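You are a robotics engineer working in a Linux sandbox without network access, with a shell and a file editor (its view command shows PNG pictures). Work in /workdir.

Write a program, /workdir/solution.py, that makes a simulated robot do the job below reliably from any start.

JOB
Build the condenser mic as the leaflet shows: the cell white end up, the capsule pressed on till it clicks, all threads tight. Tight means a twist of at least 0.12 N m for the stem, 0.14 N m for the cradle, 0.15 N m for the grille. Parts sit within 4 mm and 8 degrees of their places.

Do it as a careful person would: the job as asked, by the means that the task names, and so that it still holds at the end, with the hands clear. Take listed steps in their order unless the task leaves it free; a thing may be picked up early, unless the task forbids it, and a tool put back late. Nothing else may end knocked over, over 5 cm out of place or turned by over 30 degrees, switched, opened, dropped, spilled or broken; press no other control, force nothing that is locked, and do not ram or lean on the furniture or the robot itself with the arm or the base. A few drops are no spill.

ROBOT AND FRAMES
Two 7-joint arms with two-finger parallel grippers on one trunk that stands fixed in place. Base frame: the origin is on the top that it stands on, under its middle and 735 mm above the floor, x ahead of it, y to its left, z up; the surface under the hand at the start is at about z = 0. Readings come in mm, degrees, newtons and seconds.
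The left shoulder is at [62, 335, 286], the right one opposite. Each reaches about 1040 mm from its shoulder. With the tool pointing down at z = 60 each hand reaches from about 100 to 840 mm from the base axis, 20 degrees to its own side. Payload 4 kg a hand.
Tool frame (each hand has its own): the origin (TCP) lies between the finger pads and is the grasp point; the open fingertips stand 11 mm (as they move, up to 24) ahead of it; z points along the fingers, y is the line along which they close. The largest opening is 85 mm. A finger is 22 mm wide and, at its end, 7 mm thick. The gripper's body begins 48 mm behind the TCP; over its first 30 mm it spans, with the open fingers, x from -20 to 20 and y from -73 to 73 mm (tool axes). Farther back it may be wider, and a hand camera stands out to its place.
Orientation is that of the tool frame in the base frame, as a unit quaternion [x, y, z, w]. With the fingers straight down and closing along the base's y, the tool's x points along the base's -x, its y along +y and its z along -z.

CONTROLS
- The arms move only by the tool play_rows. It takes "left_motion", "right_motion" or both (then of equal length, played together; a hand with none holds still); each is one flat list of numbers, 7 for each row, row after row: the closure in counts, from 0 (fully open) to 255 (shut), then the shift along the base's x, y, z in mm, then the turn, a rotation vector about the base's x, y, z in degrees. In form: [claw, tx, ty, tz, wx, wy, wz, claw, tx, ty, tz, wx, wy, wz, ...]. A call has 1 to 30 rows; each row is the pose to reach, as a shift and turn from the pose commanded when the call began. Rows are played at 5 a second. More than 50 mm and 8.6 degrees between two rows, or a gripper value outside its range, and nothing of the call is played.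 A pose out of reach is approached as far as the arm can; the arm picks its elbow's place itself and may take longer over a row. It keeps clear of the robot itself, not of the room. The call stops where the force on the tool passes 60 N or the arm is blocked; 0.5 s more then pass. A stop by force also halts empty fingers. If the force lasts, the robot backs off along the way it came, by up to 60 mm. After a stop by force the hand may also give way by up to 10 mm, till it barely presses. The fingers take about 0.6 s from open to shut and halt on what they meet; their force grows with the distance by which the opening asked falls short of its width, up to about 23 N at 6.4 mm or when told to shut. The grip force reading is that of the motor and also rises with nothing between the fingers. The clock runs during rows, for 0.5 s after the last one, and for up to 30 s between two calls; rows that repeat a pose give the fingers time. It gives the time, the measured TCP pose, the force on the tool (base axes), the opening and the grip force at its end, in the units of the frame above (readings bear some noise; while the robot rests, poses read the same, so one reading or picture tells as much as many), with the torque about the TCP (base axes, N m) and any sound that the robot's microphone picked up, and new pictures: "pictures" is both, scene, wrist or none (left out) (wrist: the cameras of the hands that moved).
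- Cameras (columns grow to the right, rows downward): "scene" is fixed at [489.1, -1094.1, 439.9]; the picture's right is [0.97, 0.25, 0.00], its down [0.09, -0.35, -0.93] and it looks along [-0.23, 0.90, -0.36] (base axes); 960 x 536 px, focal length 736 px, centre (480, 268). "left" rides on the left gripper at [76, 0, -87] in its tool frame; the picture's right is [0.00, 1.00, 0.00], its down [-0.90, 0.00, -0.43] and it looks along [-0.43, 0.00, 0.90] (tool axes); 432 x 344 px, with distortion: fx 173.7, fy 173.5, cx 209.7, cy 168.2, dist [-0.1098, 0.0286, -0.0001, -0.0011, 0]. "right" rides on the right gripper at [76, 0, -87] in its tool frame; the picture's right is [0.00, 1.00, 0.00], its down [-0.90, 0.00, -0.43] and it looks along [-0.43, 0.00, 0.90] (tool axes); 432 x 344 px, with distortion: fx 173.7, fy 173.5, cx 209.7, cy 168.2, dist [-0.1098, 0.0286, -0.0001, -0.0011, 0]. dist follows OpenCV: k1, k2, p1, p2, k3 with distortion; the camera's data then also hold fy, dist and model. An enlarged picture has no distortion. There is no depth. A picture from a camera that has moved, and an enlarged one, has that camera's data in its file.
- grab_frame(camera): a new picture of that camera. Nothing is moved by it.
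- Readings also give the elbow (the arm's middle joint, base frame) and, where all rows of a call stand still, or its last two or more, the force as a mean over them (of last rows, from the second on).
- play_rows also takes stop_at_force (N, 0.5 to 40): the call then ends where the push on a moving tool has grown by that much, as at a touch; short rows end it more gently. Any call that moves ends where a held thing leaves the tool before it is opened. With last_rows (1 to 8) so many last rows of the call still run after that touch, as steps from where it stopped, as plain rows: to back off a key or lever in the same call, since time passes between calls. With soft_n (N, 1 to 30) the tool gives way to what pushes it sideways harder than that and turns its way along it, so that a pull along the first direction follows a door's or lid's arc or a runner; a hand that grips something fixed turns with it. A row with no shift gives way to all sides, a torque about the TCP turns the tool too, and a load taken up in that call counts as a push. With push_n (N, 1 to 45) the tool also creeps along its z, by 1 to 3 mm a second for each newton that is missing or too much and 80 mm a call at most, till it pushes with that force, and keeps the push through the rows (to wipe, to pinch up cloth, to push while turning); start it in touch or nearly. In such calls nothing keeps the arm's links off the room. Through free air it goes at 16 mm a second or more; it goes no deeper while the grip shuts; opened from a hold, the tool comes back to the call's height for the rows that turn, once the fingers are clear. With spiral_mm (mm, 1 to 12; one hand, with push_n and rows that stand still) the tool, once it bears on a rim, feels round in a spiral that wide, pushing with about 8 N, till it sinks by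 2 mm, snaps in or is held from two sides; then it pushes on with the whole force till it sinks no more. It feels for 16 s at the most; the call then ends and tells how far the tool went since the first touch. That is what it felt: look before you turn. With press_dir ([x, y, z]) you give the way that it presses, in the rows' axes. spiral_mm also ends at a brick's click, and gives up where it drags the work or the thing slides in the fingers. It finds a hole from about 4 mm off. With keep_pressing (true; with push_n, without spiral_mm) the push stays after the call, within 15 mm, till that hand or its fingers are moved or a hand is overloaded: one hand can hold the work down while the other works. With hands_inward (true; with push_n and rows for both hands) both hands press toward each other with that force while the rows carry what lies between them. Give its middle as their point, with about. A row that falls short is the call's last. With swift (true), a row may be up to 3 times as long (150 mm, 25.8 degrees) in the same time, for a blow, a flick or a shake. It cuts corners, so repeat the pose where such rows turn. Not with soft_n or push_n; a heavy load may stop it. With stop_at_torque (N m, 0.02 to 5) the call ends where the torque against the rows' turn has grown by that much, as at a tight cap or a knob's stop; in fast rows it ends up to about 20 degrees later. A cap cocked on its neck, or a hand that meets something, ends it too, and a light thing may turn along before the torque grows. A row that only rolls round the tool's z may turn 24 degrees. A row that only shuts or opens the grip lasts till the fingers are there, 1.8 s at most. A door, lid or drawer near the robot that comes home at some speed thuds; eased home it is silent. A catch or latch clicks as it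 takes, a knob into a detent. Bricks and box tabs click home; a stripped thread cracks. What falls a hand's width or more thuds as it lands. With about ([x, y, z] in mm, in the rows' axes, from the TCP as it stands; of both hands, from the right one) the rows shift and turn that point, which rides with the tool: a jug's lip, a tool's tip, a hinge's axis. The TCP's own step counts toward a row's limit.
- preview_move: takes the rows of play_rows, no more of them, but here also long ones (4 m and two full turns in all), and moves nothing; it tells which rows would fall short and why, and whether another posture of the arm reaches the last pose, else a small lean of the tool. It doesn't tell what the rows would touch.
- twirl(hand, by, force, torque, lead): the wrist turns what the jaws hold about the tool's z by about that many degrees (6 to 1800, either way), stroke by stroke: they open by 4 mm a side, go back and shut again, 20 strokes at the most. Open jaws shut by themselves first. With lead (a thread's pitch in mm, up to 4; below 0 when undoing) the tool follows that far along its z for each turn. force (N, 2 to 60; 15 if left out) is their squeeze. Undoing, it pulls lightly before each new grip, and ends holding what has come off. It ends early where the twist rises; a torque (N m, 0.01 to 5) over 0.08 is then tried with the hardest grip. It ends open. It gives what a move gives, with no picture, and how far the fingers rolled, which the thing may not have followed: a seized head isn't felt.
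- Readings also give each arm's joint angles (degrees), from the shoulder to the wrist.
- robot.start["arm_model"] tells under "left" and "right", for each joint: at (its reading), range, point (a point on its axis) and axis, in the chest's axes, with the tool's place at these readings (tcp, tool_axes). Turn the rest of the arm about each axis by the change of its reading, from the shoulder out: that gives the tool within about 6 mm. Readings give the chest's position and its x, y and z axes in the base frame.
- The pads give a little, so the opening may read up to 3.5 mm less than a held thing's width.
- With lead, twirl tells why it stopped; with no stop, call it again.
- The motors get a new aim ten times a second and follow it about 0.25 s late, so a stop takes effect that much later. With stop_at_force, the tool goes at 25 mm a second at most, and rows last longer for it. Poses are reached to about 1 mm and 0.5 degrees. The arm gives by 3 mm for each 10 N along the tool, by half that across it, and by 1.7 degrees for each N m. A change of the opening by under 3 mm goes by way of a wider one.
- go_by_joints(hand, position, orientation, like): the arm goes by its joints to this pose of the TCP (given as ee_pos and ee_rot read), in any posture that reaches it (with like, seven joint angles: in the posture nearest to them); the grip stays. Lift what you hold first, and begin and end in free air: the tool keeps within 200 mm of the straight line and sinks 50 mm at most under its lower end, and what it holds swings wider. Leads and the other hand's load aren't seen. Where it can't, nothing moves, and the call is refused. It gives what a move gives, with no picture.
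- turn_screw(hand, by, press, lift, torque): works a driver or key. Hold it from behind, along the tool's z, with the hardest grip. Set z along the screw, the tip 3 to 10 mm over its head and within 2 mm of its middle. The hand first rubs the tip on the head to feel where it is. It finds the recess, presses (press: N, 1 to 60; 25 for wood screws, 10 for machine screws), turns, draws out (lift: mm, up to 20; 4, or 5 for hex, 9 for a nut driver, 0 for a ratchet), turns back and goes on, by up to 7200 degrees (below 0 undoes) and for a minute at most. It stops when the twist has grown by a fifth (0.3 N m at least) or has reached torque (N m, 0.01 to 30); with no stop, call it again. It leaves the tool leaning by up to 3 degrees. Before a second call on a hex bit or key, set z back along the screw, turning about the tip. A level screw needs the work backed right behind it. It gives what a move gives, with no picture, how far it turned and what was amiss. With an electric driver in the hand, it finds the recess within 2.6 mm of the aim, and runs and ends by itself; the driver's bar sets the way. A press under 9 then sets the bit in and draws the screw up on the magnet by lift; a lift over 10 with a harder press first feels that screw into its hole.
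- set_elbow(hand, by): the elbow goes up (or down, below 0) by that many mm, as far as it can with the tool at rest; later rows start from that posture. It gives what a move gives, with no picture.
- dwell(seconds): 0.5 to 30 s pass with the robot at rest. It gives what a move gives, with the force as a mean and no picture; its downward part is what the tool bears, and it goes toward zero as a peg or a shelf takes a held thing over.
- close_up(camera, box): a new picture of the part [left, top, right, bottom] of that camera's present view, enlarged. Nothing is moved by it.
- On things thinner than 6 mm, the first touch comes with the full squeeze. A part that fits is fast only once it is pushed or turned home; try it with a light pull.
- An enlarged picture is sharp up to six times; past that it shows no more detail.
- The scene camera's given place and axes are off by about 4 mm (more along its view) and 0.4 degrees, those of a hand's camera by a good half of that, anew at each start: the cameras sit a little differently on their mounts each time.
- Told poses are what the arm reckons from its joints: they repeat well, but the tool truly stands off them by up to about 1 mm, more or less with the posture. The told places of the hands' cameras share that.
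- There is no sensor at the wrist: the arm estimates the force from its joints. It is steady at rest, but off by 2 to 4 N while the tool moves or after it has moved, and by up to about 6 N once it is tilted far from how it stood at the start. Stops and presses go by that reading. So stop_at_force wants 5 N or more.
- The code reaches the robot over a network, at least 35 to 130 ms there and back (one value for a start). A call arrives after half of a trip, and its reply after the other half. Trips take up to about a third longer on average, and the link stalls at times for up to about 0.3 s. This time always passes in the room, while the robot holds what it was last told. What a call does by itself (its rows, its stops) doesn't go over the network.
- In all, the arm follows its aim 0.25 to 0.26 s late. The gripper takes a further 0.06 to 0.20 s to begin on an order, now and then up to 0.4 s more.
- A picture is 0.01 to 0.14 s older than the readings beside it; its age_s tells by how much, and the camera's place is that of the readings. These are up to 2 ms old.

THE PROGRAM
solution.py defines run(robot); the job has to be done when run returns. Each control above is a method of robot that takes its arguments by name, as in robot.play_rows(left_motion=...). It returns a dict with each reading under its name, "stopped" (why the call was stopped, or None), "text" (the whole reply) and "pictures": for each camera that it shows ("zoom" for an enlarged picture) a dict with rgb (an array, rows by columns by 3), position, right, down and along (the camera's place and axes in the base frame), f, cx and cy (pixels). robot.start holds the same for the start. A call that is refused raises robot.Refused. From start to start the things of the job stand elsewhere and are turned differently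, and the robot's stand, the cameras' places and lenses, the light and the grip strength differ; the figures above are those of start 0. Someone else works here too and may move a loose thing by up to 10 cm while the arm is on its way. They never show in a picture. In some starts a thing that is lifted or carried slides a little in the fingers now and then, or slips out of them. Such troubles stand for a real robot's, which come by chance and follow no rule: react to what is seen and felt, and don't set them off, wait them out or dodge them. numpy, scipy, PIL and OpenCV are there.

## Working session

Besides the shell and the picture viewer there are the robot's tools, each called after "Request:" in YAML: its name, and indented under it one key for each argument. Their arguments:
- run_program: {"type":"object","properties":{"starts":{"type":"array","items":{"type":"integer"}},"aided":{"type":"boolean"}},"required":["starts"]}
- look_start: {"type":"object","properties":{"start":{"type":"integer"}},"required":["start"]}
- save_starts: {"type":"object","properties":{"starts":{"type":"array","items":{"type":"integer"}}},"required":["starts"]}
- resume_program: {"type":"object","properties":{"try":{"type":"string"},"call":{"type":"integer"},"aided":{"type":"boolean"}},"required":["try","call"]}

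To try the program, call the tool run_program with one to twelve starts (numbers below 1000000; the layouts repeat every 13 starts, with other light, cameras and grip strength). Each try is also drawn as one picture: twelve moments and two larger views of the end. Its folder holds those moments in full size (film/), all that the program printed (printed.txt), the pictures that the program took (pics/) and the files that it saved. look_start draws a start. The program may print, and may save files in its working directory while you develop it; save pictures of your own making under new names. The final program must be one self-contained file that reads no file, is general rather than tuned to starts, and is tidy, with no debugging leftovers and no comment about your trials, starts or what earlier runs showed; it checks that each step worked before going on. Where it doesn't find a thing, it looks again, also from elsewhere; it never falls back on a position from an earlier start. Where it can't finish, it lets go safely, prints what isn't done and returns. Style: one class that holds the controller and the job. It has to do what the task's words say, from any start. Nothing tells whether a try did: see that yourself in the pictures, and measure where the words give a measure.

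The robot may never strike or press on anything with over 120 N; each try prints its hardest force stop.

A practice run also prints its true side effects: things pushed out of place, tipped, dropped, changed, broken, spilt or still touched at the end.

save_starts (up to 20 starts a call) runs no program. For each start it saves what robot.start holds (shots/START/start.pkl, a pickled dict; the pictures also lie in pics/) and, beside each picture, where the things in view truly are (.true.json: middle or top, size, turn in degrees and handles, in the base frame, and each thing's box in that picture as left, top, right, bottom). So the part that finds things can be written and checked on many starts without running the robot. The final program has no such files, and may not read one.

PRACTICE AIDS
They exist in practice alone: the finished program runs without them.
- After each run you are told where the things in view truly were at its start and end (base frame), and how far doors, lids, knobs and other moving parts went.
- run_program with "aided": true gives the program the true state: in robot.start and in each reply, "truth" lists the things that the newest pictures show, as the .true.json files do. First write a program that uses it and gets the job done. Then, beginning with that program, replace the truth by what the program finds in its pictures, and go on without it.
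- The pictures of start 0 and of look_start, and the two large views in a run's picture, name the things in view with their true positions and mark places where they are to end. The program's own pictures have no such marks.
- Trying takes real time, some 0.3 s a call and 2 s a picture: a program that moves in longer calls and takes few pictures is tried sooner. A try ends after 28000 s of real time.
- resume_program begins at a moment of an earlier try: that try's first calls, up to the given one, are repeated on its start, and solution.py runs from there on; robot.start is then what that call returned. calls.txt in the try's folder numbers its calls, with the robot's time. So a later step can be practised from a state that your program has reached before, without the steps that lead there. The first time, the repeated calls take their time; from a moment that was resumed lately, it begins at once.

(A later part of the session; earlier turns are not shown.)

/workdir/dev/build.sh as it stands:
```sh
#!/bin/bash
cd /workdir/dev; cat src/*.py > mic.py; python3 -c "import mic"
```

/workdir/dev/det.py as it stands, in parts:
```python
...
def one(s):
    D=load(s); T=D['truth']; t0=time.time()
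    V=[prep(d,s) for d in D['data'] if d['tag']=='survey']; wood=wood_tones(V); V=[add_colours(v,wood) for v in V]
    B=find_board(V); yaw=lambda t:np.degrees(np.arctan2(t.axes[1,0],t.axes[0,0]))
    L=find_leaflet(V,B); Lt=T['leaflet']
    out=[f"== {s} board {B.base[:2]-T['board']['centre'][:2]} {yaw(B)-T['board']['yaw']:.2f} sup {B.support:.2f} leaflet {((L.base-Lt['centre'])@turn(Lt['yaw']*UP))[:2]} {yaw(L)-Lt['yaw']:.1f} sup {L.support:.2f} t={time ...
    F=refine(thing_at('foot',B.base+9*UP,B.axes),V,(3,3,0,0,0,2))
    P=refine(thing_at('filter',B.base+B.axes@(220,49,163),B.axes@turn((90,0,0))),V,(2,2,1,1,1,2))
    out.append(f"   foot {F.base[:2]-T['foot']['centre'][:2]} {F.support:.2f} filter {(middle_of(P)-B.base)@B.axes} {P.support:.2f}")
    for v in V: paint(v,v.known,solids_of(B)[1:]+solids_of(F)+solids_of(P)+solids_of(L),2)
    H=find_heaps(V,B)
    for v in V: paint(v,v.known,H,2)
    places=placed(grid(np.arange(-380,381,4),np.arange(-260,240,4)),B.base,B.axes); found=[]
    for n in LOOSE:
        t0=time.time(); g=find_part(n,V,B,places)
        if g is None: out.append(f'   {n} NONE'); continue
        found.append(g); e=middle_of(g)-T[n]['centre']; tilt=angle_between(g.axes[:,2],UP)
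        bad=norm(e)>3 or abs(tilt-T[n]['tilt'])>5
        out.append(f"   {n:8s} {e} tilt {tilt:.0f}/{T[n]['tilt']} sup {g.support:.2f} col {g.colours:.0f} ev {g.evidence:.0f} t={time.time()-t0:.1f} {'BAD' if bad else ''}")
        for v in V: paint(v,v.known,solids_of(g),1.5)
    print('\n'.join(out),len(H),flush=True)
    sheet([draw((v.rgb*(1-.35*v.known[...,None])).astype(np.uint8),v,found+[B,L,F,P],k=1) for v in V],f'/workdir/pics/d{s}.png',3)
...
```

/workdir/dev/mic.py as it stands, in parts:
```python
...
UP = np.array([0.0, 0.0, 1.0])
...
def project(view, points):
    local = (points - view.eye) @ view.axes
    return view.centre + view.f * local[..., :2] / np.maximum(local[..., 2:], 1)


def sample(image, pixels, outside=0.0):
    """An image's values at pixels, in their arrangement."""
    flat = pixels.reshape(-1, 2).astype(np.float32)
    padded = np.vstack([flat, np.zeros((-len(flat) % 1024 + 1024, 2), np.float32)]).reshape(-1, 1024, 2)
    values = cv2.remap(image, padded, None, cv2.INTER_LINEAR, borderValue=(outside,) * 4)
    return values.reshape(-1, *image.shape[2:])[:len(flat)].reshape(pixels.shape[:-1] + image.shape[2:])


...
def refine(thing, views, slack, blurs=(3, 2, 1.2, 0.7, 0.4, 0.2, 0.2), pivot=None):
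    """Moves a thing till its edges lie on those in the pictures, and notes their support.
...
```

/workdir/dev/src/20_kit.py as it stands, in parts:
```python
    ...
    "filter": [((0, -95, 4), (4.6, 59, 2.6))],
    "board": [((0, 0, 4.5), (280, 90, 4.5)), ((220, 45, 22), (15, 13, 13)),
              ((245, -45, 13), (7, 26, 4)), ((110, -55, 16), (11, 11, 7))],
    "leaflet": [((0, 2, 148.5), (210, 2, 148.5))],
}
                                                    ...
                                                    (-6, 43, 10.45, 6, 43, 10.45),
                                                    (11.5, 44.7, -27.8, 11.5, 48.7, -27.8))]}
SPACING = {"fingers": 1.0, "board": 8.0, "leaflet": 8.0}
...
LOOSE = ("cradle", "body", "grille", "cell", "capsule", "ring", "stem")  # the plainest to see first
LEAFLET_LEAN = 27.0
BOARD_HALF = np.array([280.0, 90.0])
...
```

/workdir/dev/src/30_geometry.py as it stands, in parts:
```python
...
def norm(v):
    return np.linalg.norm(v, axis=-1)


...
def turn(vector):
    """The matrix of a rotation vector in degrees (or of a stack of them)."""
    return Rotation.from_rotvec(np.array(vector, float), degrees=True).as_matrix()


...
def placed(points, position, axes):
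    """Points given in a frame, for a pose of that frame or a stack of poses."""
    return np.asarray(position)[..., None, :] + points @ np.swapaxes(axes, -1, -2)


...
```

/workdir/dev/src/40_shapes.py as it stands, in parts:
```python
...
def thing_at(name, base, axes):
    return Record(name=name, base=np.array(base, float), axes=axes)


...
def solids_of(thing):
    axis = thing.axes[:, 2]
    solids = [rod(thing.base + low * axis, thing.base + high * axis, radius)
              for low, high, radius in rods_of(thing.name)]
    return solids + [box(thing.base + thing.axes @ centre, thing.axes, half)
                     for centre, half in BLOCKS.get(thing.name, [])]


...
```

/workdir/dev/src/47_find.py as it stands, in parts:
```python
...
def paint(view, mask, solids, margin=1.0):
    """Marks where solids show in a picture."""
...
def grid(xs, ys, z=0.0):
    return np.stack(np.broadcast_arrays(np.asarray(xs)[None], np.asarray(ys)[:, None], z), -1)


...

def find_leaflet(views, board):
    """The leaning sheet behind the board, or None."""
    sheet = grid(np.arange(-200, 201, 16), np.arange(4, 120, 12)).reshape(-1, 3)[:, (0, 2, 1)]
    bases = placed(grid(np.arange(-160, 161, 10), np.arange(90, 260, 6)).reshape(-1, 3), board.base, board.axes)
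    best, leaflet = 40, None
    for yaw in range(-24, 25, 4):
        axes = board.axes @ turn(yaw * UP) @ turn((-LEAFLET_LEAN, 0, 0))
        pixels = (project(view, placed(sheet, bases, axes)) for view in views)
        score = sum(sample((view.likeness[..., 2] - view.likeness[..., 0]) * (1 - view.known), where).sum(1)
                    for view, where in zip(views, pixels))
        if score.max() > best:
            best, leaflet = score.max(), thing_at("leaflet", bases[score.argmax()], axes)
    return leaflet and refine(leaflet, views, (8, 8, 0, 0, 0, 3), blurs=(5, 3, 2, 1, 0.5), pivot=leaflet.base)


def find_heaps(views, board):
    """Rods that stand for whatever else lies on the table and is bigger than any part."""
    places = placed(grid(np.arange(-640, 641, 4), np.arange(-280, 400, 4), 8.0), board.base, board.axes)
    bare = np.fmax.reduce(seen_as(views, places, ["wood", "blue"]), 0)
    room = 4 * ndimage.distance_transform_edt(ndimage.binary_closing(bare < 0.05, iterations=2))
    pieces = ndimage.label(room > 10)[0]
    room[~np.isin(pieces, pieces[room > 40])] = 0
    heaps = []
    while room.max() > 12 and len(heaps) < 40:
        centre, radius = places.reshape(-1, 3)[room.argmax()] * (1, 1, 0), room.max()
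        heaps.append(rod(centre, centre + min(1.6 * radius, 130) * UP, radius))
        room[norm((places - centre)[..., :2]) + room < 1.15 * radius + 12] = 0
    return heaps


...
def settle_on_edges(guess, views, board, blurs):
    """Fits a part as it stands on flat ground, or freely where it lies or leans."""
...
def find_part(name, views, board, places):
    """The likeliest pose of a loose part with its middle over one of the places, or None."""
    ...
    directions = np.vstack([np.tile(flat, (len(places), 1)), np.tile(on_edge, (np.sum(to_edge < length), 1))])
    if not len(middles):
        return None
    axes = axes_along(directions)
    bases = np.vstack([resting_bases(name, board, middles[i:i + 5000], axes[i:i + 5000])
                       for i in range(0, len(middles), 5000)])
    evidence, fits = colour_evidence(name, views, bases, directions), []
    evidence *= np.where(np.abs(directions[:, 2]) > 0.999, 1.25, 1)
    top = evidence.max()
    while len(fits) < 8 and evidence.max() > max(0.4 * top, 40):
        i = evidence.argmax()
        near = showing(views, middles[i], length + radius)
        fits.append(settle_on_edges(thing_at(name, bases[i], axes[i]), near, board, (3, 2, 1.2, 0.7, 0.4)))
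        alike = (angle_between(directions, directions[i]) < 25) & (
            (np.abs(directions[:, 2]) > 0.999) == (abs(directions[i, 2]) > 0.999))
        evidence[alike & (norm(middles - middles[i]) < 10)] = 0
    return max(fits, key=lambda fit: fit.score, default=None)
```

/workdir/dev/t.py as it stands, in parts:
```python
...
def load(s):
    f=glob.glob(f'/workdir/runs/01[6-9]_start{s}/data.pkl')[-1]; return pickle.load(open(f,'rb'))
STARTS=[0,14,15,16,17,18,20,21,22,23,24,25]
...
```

```bash
cd /workdir; cat dev/o1.txt dev/o2.txt | cut -c1-150; cat dev/x.py | head -40
```

```text
== 0 board [1.42 0.3 ] -0.10 sup 0.69 leaflet [  0.42 -94.32] -0.0 sup 0.72 t=12.3
   foot [1.23 0.7 ] 0.51 filter [220.94  44.82 163.32] 0.68
   cradle   [1.95 0.36 0.39] tilt 0/0 sup 0.74 col 20127 ev 1169 t=5.3 
   body     [0.14 0.08 0.7 ] tilt 0/0 sup 0.67 col 3417 ev 572 t=4.5 
   grille   [ 1.27 -0.04  1.85] tilt 89/90 sup 0.67 col 5987 ev 568 t=9.0 
   cell     [1.1  0.79 1.04] tilt 0/0 sup 0.64 col 2468 ev 324 t=7.5 
   capsule  [ 1.94 -1.25 -0.33] tilt 0/0 sup 0.34 col 2061 ev 73 t=2.6 
   ring NONE
   stem     [1.33 0.18 0.36] tilt 0/0 sup 0.59 col 2200 ev 647 t=6.9  11
== 14 board [3.22 0.72] 0.08 sup 0.63 leaflet [ -1.41 -90.98] -0.7 sup 0.30 t=7.4
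   foot [2.44 1.15] 0.51 filter [219.2   44.   164.31] 0.52
   cradle   [ 1.23  1.47 -1.53] tilt 0/0 sup 0.71 col 17037 ev 1017 t=5.4 
   body     [ 1.95 -0.34 -0.32] tilt 0/0 sup 0.69 col 4811 ev 716 t=5.0 
   grille   [ 2.31 -0.74 -1.13] tilt 0/0 sup 0.54 col 5856 ev 417 t=12.1 
   cell     [2.36 0.26 0.38] tilt 0/0 sup 0.72 col 1650 ev 333 t=10.1 
   capsule  [ 0.93  0.63 -0.45] tilt 0/0 sup 0.58 col 2537 ev 267 t=3.2 
   ring     [ 6.84 -5.56 -7.92] tilt 0/0 sup 0.50 col 514 ev 295 t=0.5 BAD
   stem     [ 1.5   0.23 -0.91] tilt 0/0 sup 0.54 col 1338 ev 283 t=6.9  11
== 15 board [2.42 1.28] -0.09 sup 0.63 leaflet [ -0.01 -92.59] -0.1 sup 0.74 t=8.4
   foot [1.69 1.89] 0.49 filter [219.91  44.08 163.82] 0.57
   cradle   [ 1.47  1.45 -0.55] tilt 0/0 sup 0.61 col 12925 ev 681 t=4.2 
   body     [ 0.5   1.32 -0.33] tilt 0/0 sup 0.57 col 5400 ev 511 t=6.2 
   grille   [ 1.64 -0.38 -1.25] tilt 0/0 sup 0.50 col 5647 ev 360 t=11.4 
   cell     [1.93 0.33 0.66] tilt 0/0 sup 0.70 col 2937 ev 513 t=8.1 
   capsule  [1.66 0.47 0.06] tilt 0/0 sup 0.57 col 2918 ev 294 t=2.4 
   ring     [ 5.98 -6.12 -8.01] tilt 0/0 sup 0.45 col 474 ev 237 t=0.3 BAD
   stem     [2.15 0.19 0.08] tilt 0/0 sup 0.54 col 1484 ev 288 t=6.0  11
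== 16 board [1.65 0.94] 0.17 sup 0.63 leaflet [ -1.04 -91.24] 1.1 sup 0.43 t=8.7
   foot [1.33 1.33] 0.49 filter [219.15  44.28 162.71] 0.52
   cradle   [-0.61  0.88 -0.5 ] tilt 0/0 sup 0.68 col 16657 ev 913 t=4.4 
   body     [-0.38  1.45 -1.13] tilt 0/0 sup 0.69 col 3658 ev 560 t=6.2 
   grille   [ 1.33  0.37 -0.29] tilt 14/14 sup 0.62 col 5776 ev 507 t=11.7 
   cell     [1.38 1.3  1.16] tilt 0/0 sup 0.71 col 3330 ev 627 t=6.2 
   capsule  [ 3.87 -0.57 -0.03] tilt 0/0 sup 0.49 col 1576 ev 199 t=2.6 BAD
   ring     [ 4.53 -6.4  -7.82] tilt 0/0 sup 0.43 col 274 ev 208 t=0.5 BAD
   stem     [1.43 1.37 0.6 ] tilt 71/71 sup 0.47 col 3094 ev 267 t=4.7  11
== 17 board [0.55 1.12] 0.06 sup 0.67 leaflet [ -0.75 -93.69] -0.1 sup 0.70 t=5.0
   foot [0.3  1.41] 0.46 filter [220.05  44.25 162.5 ] 0.56
   cradle   [0.4  1.74 0.75] tilt 0/0 sup 0.59 col 14290 ev 654 t=1.7 
   body     [0.4  0.94 0.02] tilt 0/0 sup 0.57 col 4434 ev 599 t=4.7 
   grille   [ 1.1   1.38 -0.45] tilt 0/0 sup 0.45 col 5944 ev 297 t=5.9 
   cell     [0.99 0.89 0.98] tilt 0/0 sup 0.57 col 1839 ev 219 t=4.6 
   capsule  [1.23 1.06 0.98] tilt 180/180 sup 0.72 col 1895 ev 358 t=1.6 
   ring     [-6.6  10.86 10.91] tilt 89/0 sup 0.39 col 283 ev 158 t=0.2 BAD
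   stem     [1.01 0.56 0.38] tilt 0/0 sup 0.37 col 977 ev 126 t=3.9  10
== 18 board [1.29 0.78] 0.02 sup 0.67 leaflet [ -3.63 -88.5 ] -0.0 sup 0.54 t=5.1
   foot [1.   1.12] 0.51 filter [219.67  44.68 164.06] 0.63
   cradle   [ 1.14  0.81 -0.06] tilt 18/17 sup 0.71 col 13202 ev 733 t=1.6 
   body     [1.41 0.41 0.58] tilt 0/0 sup 0.71 col 5090 ev 899 t=5.5 
   grille   [1.33 0.59 0.44] tilt 0/0 sup 0.70 col 6904 ev 649 t=7.8 
   cell     [ 0.89 -0.33  0.6 ] tilt 0/0 sup 0.69 col 1808 ev 318 t=6.9 
   capsule  [ 0.46 -0.07 -0.21] tilt 0/0 sup 0.54 col 1779 ev 235 t=2.2 
   ring     [ 5.03 -5.46 -7.55] tilt 0/0 sup 0.49 col 437 ev 283 t=0.4 BAD
   stem     [1.1  0.52 0.03] tilt 0/0 sup 0.58 col 868 ev 329 t=4.5  11
== 20 board [1.12 0.99] 0.15 sup 0.66 leaflet [  6.16 -94.45] -0.3 sup 0.57 t=12.0
   foot [1.23 1.25] 0.48 filter [221.05  44.67 163.29] 0.64
   cradle   [-0.17  0.62 -0.2 ] tilt 0/0 sup 0.68 col 12034 ev 783 t=2.5 
   body     [0.78 1.22 0.19] tilt 0/0 sup 0.66 col 7356 ev 931 t=14.0 
   grille   [ 1.2   0.48 -0.75] tilt 0/0 sup 0.48 col 5805 ev 322 t=13.2 
   cell     [0.97 0.5  0.54] tilt 0/0 sup 0.70 col 2718 ev 481 t=11.3 
   capsule  [ 0.43 -0.12 -0.13] tilt 0/0 sup 0.56 col 1870 ev 248 t=3.8 
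   ring     [-0.56 -6.77 -6.89] tilt 0/0 sup 0.51 col 563 ev 298 t=0.6 BAD
   stem     [ 0.37  0.91 -0.04] tilt 0/0 sup 0.51 col 1439 ev 259 t=7.3  12
== 21 board [ 0.76 -0.02] 0.02 sup 0.65 leaflet [ 11.5  -92.46] 1.4 sup 0.43 t=9.6
   foot [0.51 0.46] 0.46 filter [219.91  44.51 162.2 ] 0.52
   cradle   [ 0.28 -0.76  0.82] tilt 0/0 sup 0.71 col 11273 ev 758 t=2.2 
   body     [1.35 0.51 0.77] tilt 0/0 sup 0.68 col 3859 ev 593 t=12.7 
   grille   [ 1.23 -0.64 -0.23] tilt 0/0 sup 0.53 col 6475 ev 401 t=13.1 
   cell     [1.01 0.11 0.91] tilt 86/90 sup 0.65 col 3069 ev 251 t=11.9 
   capsule  [ 1.17 -1.21  0.23] tilt 0/0 sup 0.52 col 4150 ev 323 t=5.1 
   ring     [-5.25  9.52 11.7 ] tilt 90/0 sup 0.41 col 354 ev 182 t=0.5 BAD
   stem     [129.66 305.71  -4.86] tilt 30/0 sup 0.21 col 868 ev -40 t=8.0 BAD 11
== 22 board [1.23 0.99] -0.03 sup 0.65 leaflet [  0.13 -91.75] 0.7 sup 0.41 t=8.0
   foot [0.93 1.43] 0.50 filter [220.16  44.64 163.82] 0.61
   cradle   [0.74 1.31 0.5 ] tilt 0/0 sup 0.71 col 14983 ev 981 t=4.4 
   body     [0.77 0.51 0.83] tilt 0/0 sup 0.64 col 5275 ev 678 t=11.1 
   grille   [ 0.6   0.59 -0.43] tilt 0/0 sup 0.53 col 6548 ev 487 t=10.4 
   cell     [ 0.78 -0.93  0.59] tilt 0/0 sup 0.69 col 1566 ev 312 t=7.6 
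   capsule  [0.74 0.86 1.15] tilt 0/0 sup 0.57 col 5676 ev 442 t=1.9 
   ring     [ 4.56 -5.64 -7.71] tilt 0/0 sup 0.50 col 336 ev 291 t=0.3 BAD
   stem     [1.21 0.66 0.77] tilt 0/0 sup 0.57 col 2810 ev 651 t=5.0  11
== 23 board [-0.04  0.72] 0.10 sup 0.68 leaflet [ -1.39 -95.26] -0.2 sup 0.74 t=5.5
   foot [-0.08  1.13] 0.48 filter [219.47  45.07 163.62] 0.57
   cradle   [0.37 0.08 0.88] tilt 0/0 sup 0.74 col 7756 ev 829 t=1.7 
   body     [0.32 0.31 0.53] tilt 0/0 sup 0.59 col 3433 ev 546 t=4.6 
   grille   [-0.08  0.94  0.1 ] tilt 0/0 sup 0.55 col 7474 ev 463 t=5.9 
   cell     [-0.39  0.16  1.4 ] tilt 0/0 sup 0.71 col 1908 ev 367 t=4.2 
   capsule  [-0.96  0.31  0.19] tilt 0/0 sup 0.48 col 1810 ev 185 t=1.4 
   ring     [-5.35 12.56 11.56] tilt 89/0 sup 0.37 col 437 ev 143 t=0.2 BAD
   stem     [0.09 0.65 0.27] tilt 0/0 sup 0.56 col 1649 ev 345 t=3.4  10
== 24 board [0.81 0.44] 0.11 sup 0.63 leaflet [ -2.43 -88.2 ] 0.5 sup 0.64 t=5.4
   foot [1.14 0.2 ] 0.50 filter [219.38  44.61 163.72] 0.55
   cradle   [ 0.83 -0.47  0.59] tilt 0/0 sup 0.78 col 6944 ev 744 t=0.9 
   body     [0.91 0.38 0.22] tilt 0/0 sup 0.67 col 4482 ev 706 t=5.6 
   grille   [ 1.53  0.04 -0.26] tilt 0/0 sup 0.55 col 5754 ev 427 t=6.1 
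   cell     [0.89 0.88 1.33] tilt 88/90 sup 0.70 col 4782 ev 377 t=7.9 
   capsule  [3.42 0.27 0.63] tilt 0/0 sup 0.56 col 2802 ev 239 t=2.4 BAD
   ring     [ 5.62 -6.76 -7.63] tilt 0/0 sup 0.45 col 294 ev 230 t=0.2 BAD
   stem     [1.64 0.21 0.45] tilt 0/0 sup 0.49 col 1118 ev 244 t=3.2  12
== 25 board [0.83 1.52] 0.15 sup 0.62 leaflet [  2.05 -92.87] 0.5 sup 0.52 t=5.1
   foot [0.65 1.55] 0.47 filter [220.2   44.53 164.54] 0.54
   cradle   [-0.3   1.41  0.01] tilt 0/0 sup 0.64 col 21910 ev 999 t=2.9 
   body     [ 0.24  0.28 -0.06] tilt 0/0 sup 0.63 col 4484 ev 585 t=2.7 
   grille   [ 0.83  0.97 -0.35] tilt 0/0 sup 0.62 col 11226 ev 766 t=8.7 
   cell     [0.54 0.26 0.77] tilt 0/0 sup 0.61 col 2164 ev 291 t=6.0 
   capsule  [ 2.72  0.84 -0.2 ] tilt 0/0 sup 0.49 col 1855 ev 143 t=2.3 
   ring     [ 5.3  -5.09 -8.16] tilt 0/0 sup 0.49 col 518 ev 276 t=0.2 BAD
   stem     [-1.16  2.77  2.03] tilt 89/91 sup 0.39 col 2680 ev 144 t=5.1 BAD 11
"""scratch library for experiments"""
import numpy as np, time, pickle, cv2
from scipy.spatial.transform import Rotation as Rot
from PIL import Image
np.set_printoptions(precision=2,suppress=True,linewidth=160)
def rv(v): return Rot.from_rotvec(np.radians(v)).as_matrix()
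def down(yaw,tilt=0):
    """tool down; tool x (camera side) points to heading yaw; tilt>0 leans the tool's back away from the camera side (camera goes up)"""
    c,s=np.cos(np.radians(yaw)),np.sin(np.radians(yaw))
    R=np.array([[c,s,0],[s,-c,0],[0,0,-1.]]).T
    return R@rv([0,tilt,0])
class Arm:
    def __init__(s,m,chest):
        s.q0=np.array(m['at']); s.lim=np.array(m['range']); s.pt=np.array(m['point'])+chest; s.ax=np.array(m['axis']); s.ax/=np.linalg.norm(s.ax,axis=1)[:,None]
        s.tcp=np.array(m['tcp'])+chest; s.R0=np.array(m['tool_axes']).T
    def fk(s,q):
        R=np.eye(3); t=np.zeros(3); P=[];A=[]
        for i in range(7):
            P.append(R@s.pt[i]+t); A.append(R@s.ax[i])
            Q=rv(s.ax[i]*(q[i]-s.q0[i])); t=R@(s.pt[i]-Q@s.pt[i])+t; R=R@Q
        return R@s.tcp+t,R@s.R0,np.array(P),np.array(A)
    def ik(s,p,R,q):
        q=np.array(q,float); q[2]=0; idx=[0,1,3,4,5,6]
        for it in range(200):
            pp,RR,P,A=s.fk(q)
            e=np.r_[(p-pp)/300,Rot.from_matrix(R@RR.T).as_rotvec()]
            if np.linalg.norm(e)<1e-4: break
            J=np.vstack([np.cross(A,pp-P).T/300,A.T])[:,idx]
            d=J.T@np.linalg.solve(J@J.T+1e-3*np.eye(6),e); d*=min(1,.3/np.abs(d).max())
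            q[idx]+=np.degrees(d)
        q=(q+180)%360-180
        return q,np.linalg.norm(e)
class X:
    def __init__(s,robot):
        s.r=robot; s.s=dict(robot.start); s.claw={'left':0,'right':0}; s.n=0; s.truth={}; s.t0=time.time()
        am=robot.start.get('arm_model') or pickle.load(open('/workdir/shots/0/start.pkl','rb'))['arm_model']
        s.arm={h:Arm(am[h],np.array([0,0,285.7])) for h in ('left','right')}
        for h in s.claw:
            if s.s.get(h+'_grasp_force',0)>5: s.claw[h]=255
            elif h+'_opening' in s.s: s.claw[h]=s.counts(s.s[h+'_opening'])
```

View /workdir/start0/pics/000_scene.png

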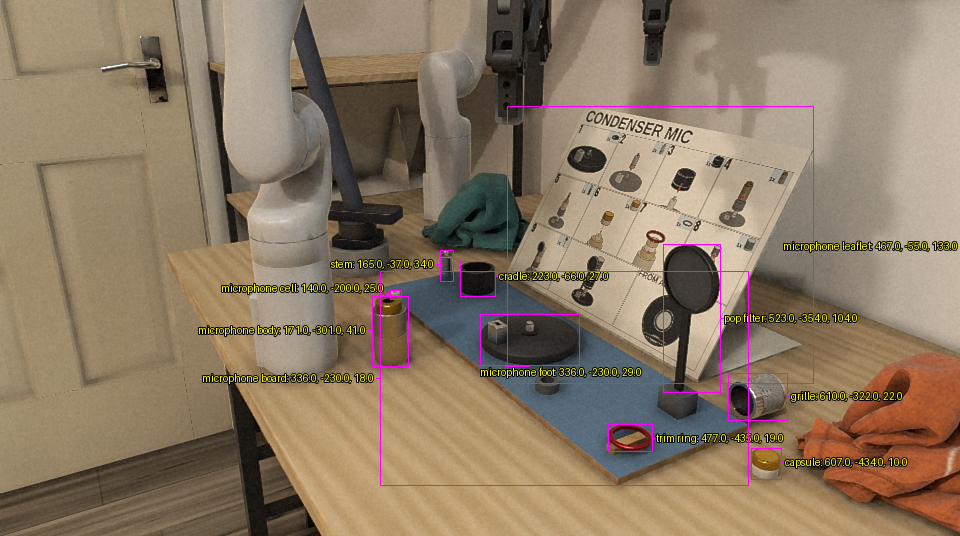

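View /workdir/pics/d21.png

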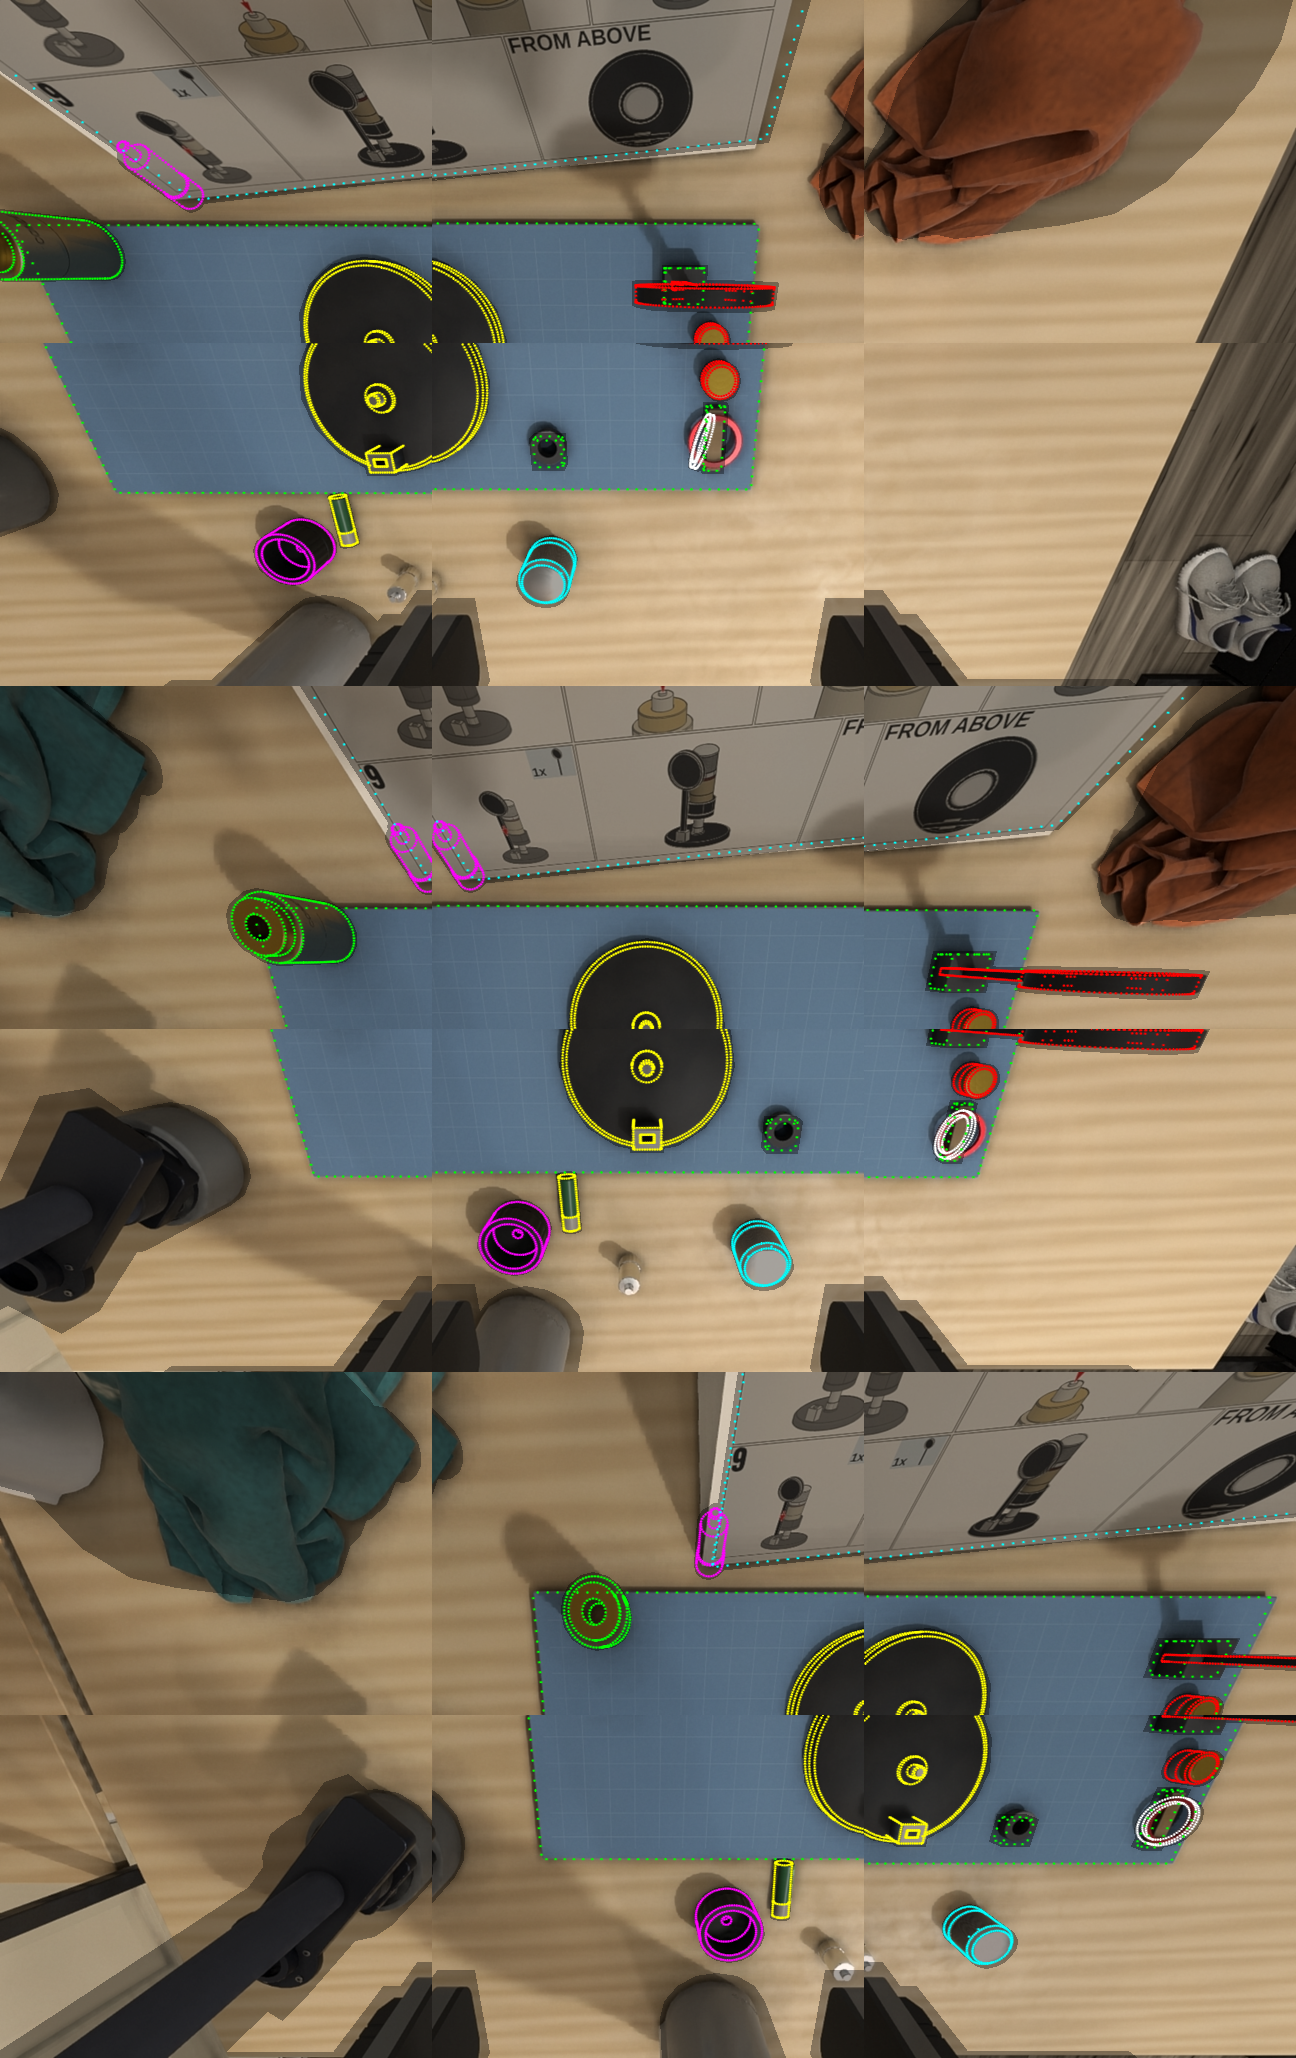

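```bash
cd /workdir/dev; python3 - <<'E'
import re
def sub(f,a,b):
    s=open(f).read(); assert a in s,(f,a); open(f,'w').write(s.replace(a,b))
sub('src/20_kit.py','LEAFLET_LEAN = 27.0','LEAFLET_LEAN = 29.4')
sub('src/20_kit.py','''    "board": [((0, 0, 4.5), (280, 90, 4.5)), ((220, 45, 22), (15, 13, 13)),
              ((245, -45, 13), (7, 26, 4)), ((110, -55, 16), (11, 11, 7))],
    "leaflet": [((0, 2, 148.5), (210, 2, 148.5))],''','''    "board": [((0, 0, 4.5), (280, 90, 4.5)), ((220, 45, 22), (15, 13, 13)),
              ((110, -55, 16), (11, 11, 7)), ((245, -45, 13), (7, 26, 4))],
    "leaflet": [((0, 0.5, 148.5), (210, 0.5, 148.5))],''')
sub('src/20_kit.py','''(11.5, 44.7, -27.8, 11.5, 48.7, -27.8))]}''','''(11.5, 44.7, -27.8, 11.5, 48.7, -27.8))],
         "leaflet": [((-201.3, 0, 7.4), (201.3, 0, 7.4))]
                    + [((x, 0, 7.4), (x, 0, 240)) for x in (-201.3, 201.3)]}''')
s=open('src/47_find.py').read()
a=s.index('def find_leaflet'); b=s.index('def find_heaps')
s=s[:a]+'''def find_leaflet(views, board):
    """The leaning sheet behind the board, or None."""
    inside = grid(np.arange(-204, 205, 17), np.arange(4, 120, 14)).reshape(-1, 3)[:, (0, 2, 1)]
    around = np.array([(x, 0, z) for x in (-222, -216, 216, 222) for z in range(4, 120, 10)]
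                      + [(x, 0, z) for x in range(-204, 205, 17) for z in (-4, -10)])
    sheet, signs = np.vstack([inside, around]), np.r_[np.ones(len(inside)), -np.ones(len(around))]
    papers = [(view.likeness[..., 2] - view.likeness[..., 0]) * (1 - view.known) for view in views]
    leaflet = thing_at("leaflet", board.base + board.axes @ (0, 170, 0), board.axes)
    for step, count in ((10, 10), (3, 4)):
        steps = step * np.arange(-count, count + 1)
        bases = placed(grid(1.6 * steps, steps).reshape(-1, 3), leaflet.base, board.axes)
        best, start = 40, leaflet.axes[:, 0]
        for yaw in 0.4 * steps[np.abs(steps) < 70]:
            along = turn(yaw * UP) @ start
            axes = np.stack([along, np.cross(UP, along), UP], -1) @ turn((-LEAFLET_LEAN, 0, 0))
            score = sum(sample(paper, project(view, placed(sheet, bases, axes))) @ signs
                        for view, paper in zip(views, papers))
            if score.max() > best:
                best, leaflet = score.max(), thing_at("leaflet", bases[score.argmax()], axes)
        if best == 40:
            return None
    return refine(leaflet, views, (5, 5, 0, 0, 0, 2), blurs=(3, 2, 1, 0.5), pivot=leaflet.base)


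'''+s[b:]
s=s.replace('''    top = evidence.max()
    while len(fits) < 8 and evidence.max() > max(0.4 * top, 40):
        i = evidence.argmax()
''','''    top, tried = evidence.max(), np.zeros(len(middles))
    while len(fits) < 10 and evidence.max() > max(0.35 * top, 40):
        i = evidence.argmax()
''').replace('''        evidence[alike & (norm(middles - middles[i]) < 10)] = 0
''','''        apart = norm(middles - middles[i])
        tried += apart < 30
        evidence[alike & (apart < 10) | (tried > 4)] = 0
''')
open('src/47_find.py','w').write(s)
sub('t.py',"01[6-9]_start","01[6-7]_start")
sub('det.py',"solids_of(B)[1:]+solids_of(F)+solids_of(P)+solids_of(L),2)","solids_of(B)[1:3]+solids_of(F)+solids_of(P),2); paint(v,v.known,solids_of(L),4)")
sub('det.py',"g=find_part(n,V,B,places)\n","g=find_part(n,V,B,places) if n!='ring' else settle_on_edges(thing_at(n,B.base+B.axes@(245,-45,17),B.axes),V,B,(3,2,1.2,.7,.4))\n")
E
./build.sh; export OMP_NUM_THREADS=1 OPENBLAS_NUM_THREADS=1; (python3 det.py 0 14 15 16 17 18 > o1.txt &  python3 det.py 20 21 22 23 24 25 > o2.txt; wait); cat o1.txt o2.txt | grep -E "==|BAD|NONE|ring|stem"
```

```text
== 0 board [1.42 0.3 ] -0.10 sup 0.69 leaflet [  3.16 -94.32] -0.1 sup 0.56 t=9.8
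   ring     [ 1.54 -0.44  1.17] tilt 0/0 sup 0.68 col 3011 ev 497 t=0.4 
   stem     [1.33 0.18 0.36] tilt 0/0 sup 0.59 col 2200 ev 647 t=9.0  11
== 14 board [3.22 0.72] 0.08 sup 0.63 leaflet [  0.23 -92.14] -0.1 sup 0.73 t=7.8
   ring     [ 3.68 -0.16  0.62] tilt 0/0 sup 0.65 col 2787 ev 466 t=0.4 BAD
   stem     [ 1.5   0.23 -0.91] tilt 0/0 sup 0.54 col 1338 ev 283 t=7.3  11
== 15 board [2.42 1.28] -0.09 sup 0.63 leaflet [  0.65 -92.6 ] -0.1 sup 0.50 t=5.8
   ring     [2.48 0.11 0.08] tilt 0/0 sup 0.62 col 3078 ev 425 t=0.1 
   stem     [2.15 0.19 0.08] tilt 0/0 sup 0.54 col 1484 ev 288 t=5.0  11
== 16 board [1.65 0.94] 0.17 sup 0.63 leaflet [ -0.19 -93.74] 0.2 sup 0.52 t=6.1
   capsule  [ 3.87 -0.57 -0.03] tilt 0/0 sup 0.49 col 1576 ev 199 t=2.9 BAD
   ring     [2.58 0.78 1.05] tilt 0/0 sup 0.61 col 2774 ev 421 t=0.2 
   stem     [1.43 1.37 0.6 ] tilt 71/71 sup 0.47 col 2788 ev 267 t=8.5  11
== 17 board [0.55 1.12] 0.06 sup 0.67 leaflet [ -1.03 -93.69] -0.1 sup 0.58 t=4.2
   ring     [1.06 0.58 0.58] tilt 0/0 sup 0.62 col 2864 ev 431 t=0.2 
   stem     [1.01 0.56 0.38] tilt 0/0 sup 0.37 col 977 ev 126 t=4.3  10
== 18 board [1.29 0.78] 0.02 sup 0.67 leaflet [ -0.04 -93.73] -0.1 sup 0.60 t=5.9
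   ring     [1.74 0.22 0.81] tilt 0/0 sup 0.65 col 2955 ev 460 t=0.2 
   stem     [1.1  0.52 0.03] tilt 0/0 sup 0.58 col 868 ev 329 t=4.5  11
== 20 board [1.12 0.99] 0.15 sup 0.66 leaflet [ -2.84 -94.33] -0.3 sup 0.49 t=9.8
   ring     [1.22 0.19 0.36] tilt 0/0 sup 0.67 col 2980 ev 482 t=0.3 
   stem     [ 0.37  0.91 -0.04] tilt 0/0 sup 0.51 col 1439 ev 259 t=8.6  12
== 21 board [ 0.76 -0.02] 0.02 sup 0.65 leaflet [ -0.5  -94.95] 0.4 sup 0.53 t=7.4
   ring     [ 1.35 -1.01  0.87] tilt 0/0 sup 0.60 col 2611 ev 408 t=0.3 
   stem     [ 0.54 -0.91 -0.06] tilt 0/0 sup 0.43 col 805 ev 178 t=7.4  11
== 22 board [1.23 0.99] -0.03 sup 0.65 leaflet [  0.27 -94.26] -0.3 sup 0.60 t=6.6
   ring     [1.65 0.25 0.79] tilt 0/0 sup 0.67 col 3056 ev 483 t=0.2 
   stem     [1.21 0.66 0.77] tilt 0/0 sup 0.57 col 2810 ev 651 t=6.4  11
== 23 board [-0.04  0.72] 0.10 sup 0.68 leaflet [ -1.31 -95.24] -0.2 sup 0.58 t=4.6
   ring     [0.71 0.49 0.99] tilt 0/0 sup 0.64 col 2741 ev 457 t=0.2 
   stem     [0.09 0.65 0.27] tilt 0/0 sup 0.56 col 1649 ev 345 t=4.7  10
== 24 board [0.81 0.44] 0.11 sup 0.63 leaflet [  0.86 -93.26] 0.5 sup 0.62 t=4.7
   capsule  [3.42 0.27 0.63] tilt 0/0 sup 0.56 col 2802 ev 239 t=2.5 BAD
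   ring     [1.48 0.17 1.64] tilt 0/0 sup 0.67 col 2780 ev 484 t=0.2 
   stem     [1.64 0.21 0.45] tilt 0/0 sup 0.49 col 1118 ev 244 t=4.0  12
== 25 board [0.83 1.52] 0.15 sup 0.62 leaflet [  5.89 -92.86] 0.5 sup 0.47 t=6.0
   ring     [2.16 0.54 0.36] tilt 0/0 sup 0.63 col 2865 ev 442 t=0.3 
   stem     [-1.16  2.77  2.03] tilt 89/91 sup 0.39 col 2678 ev 144 t=8.8 BAD 11
```

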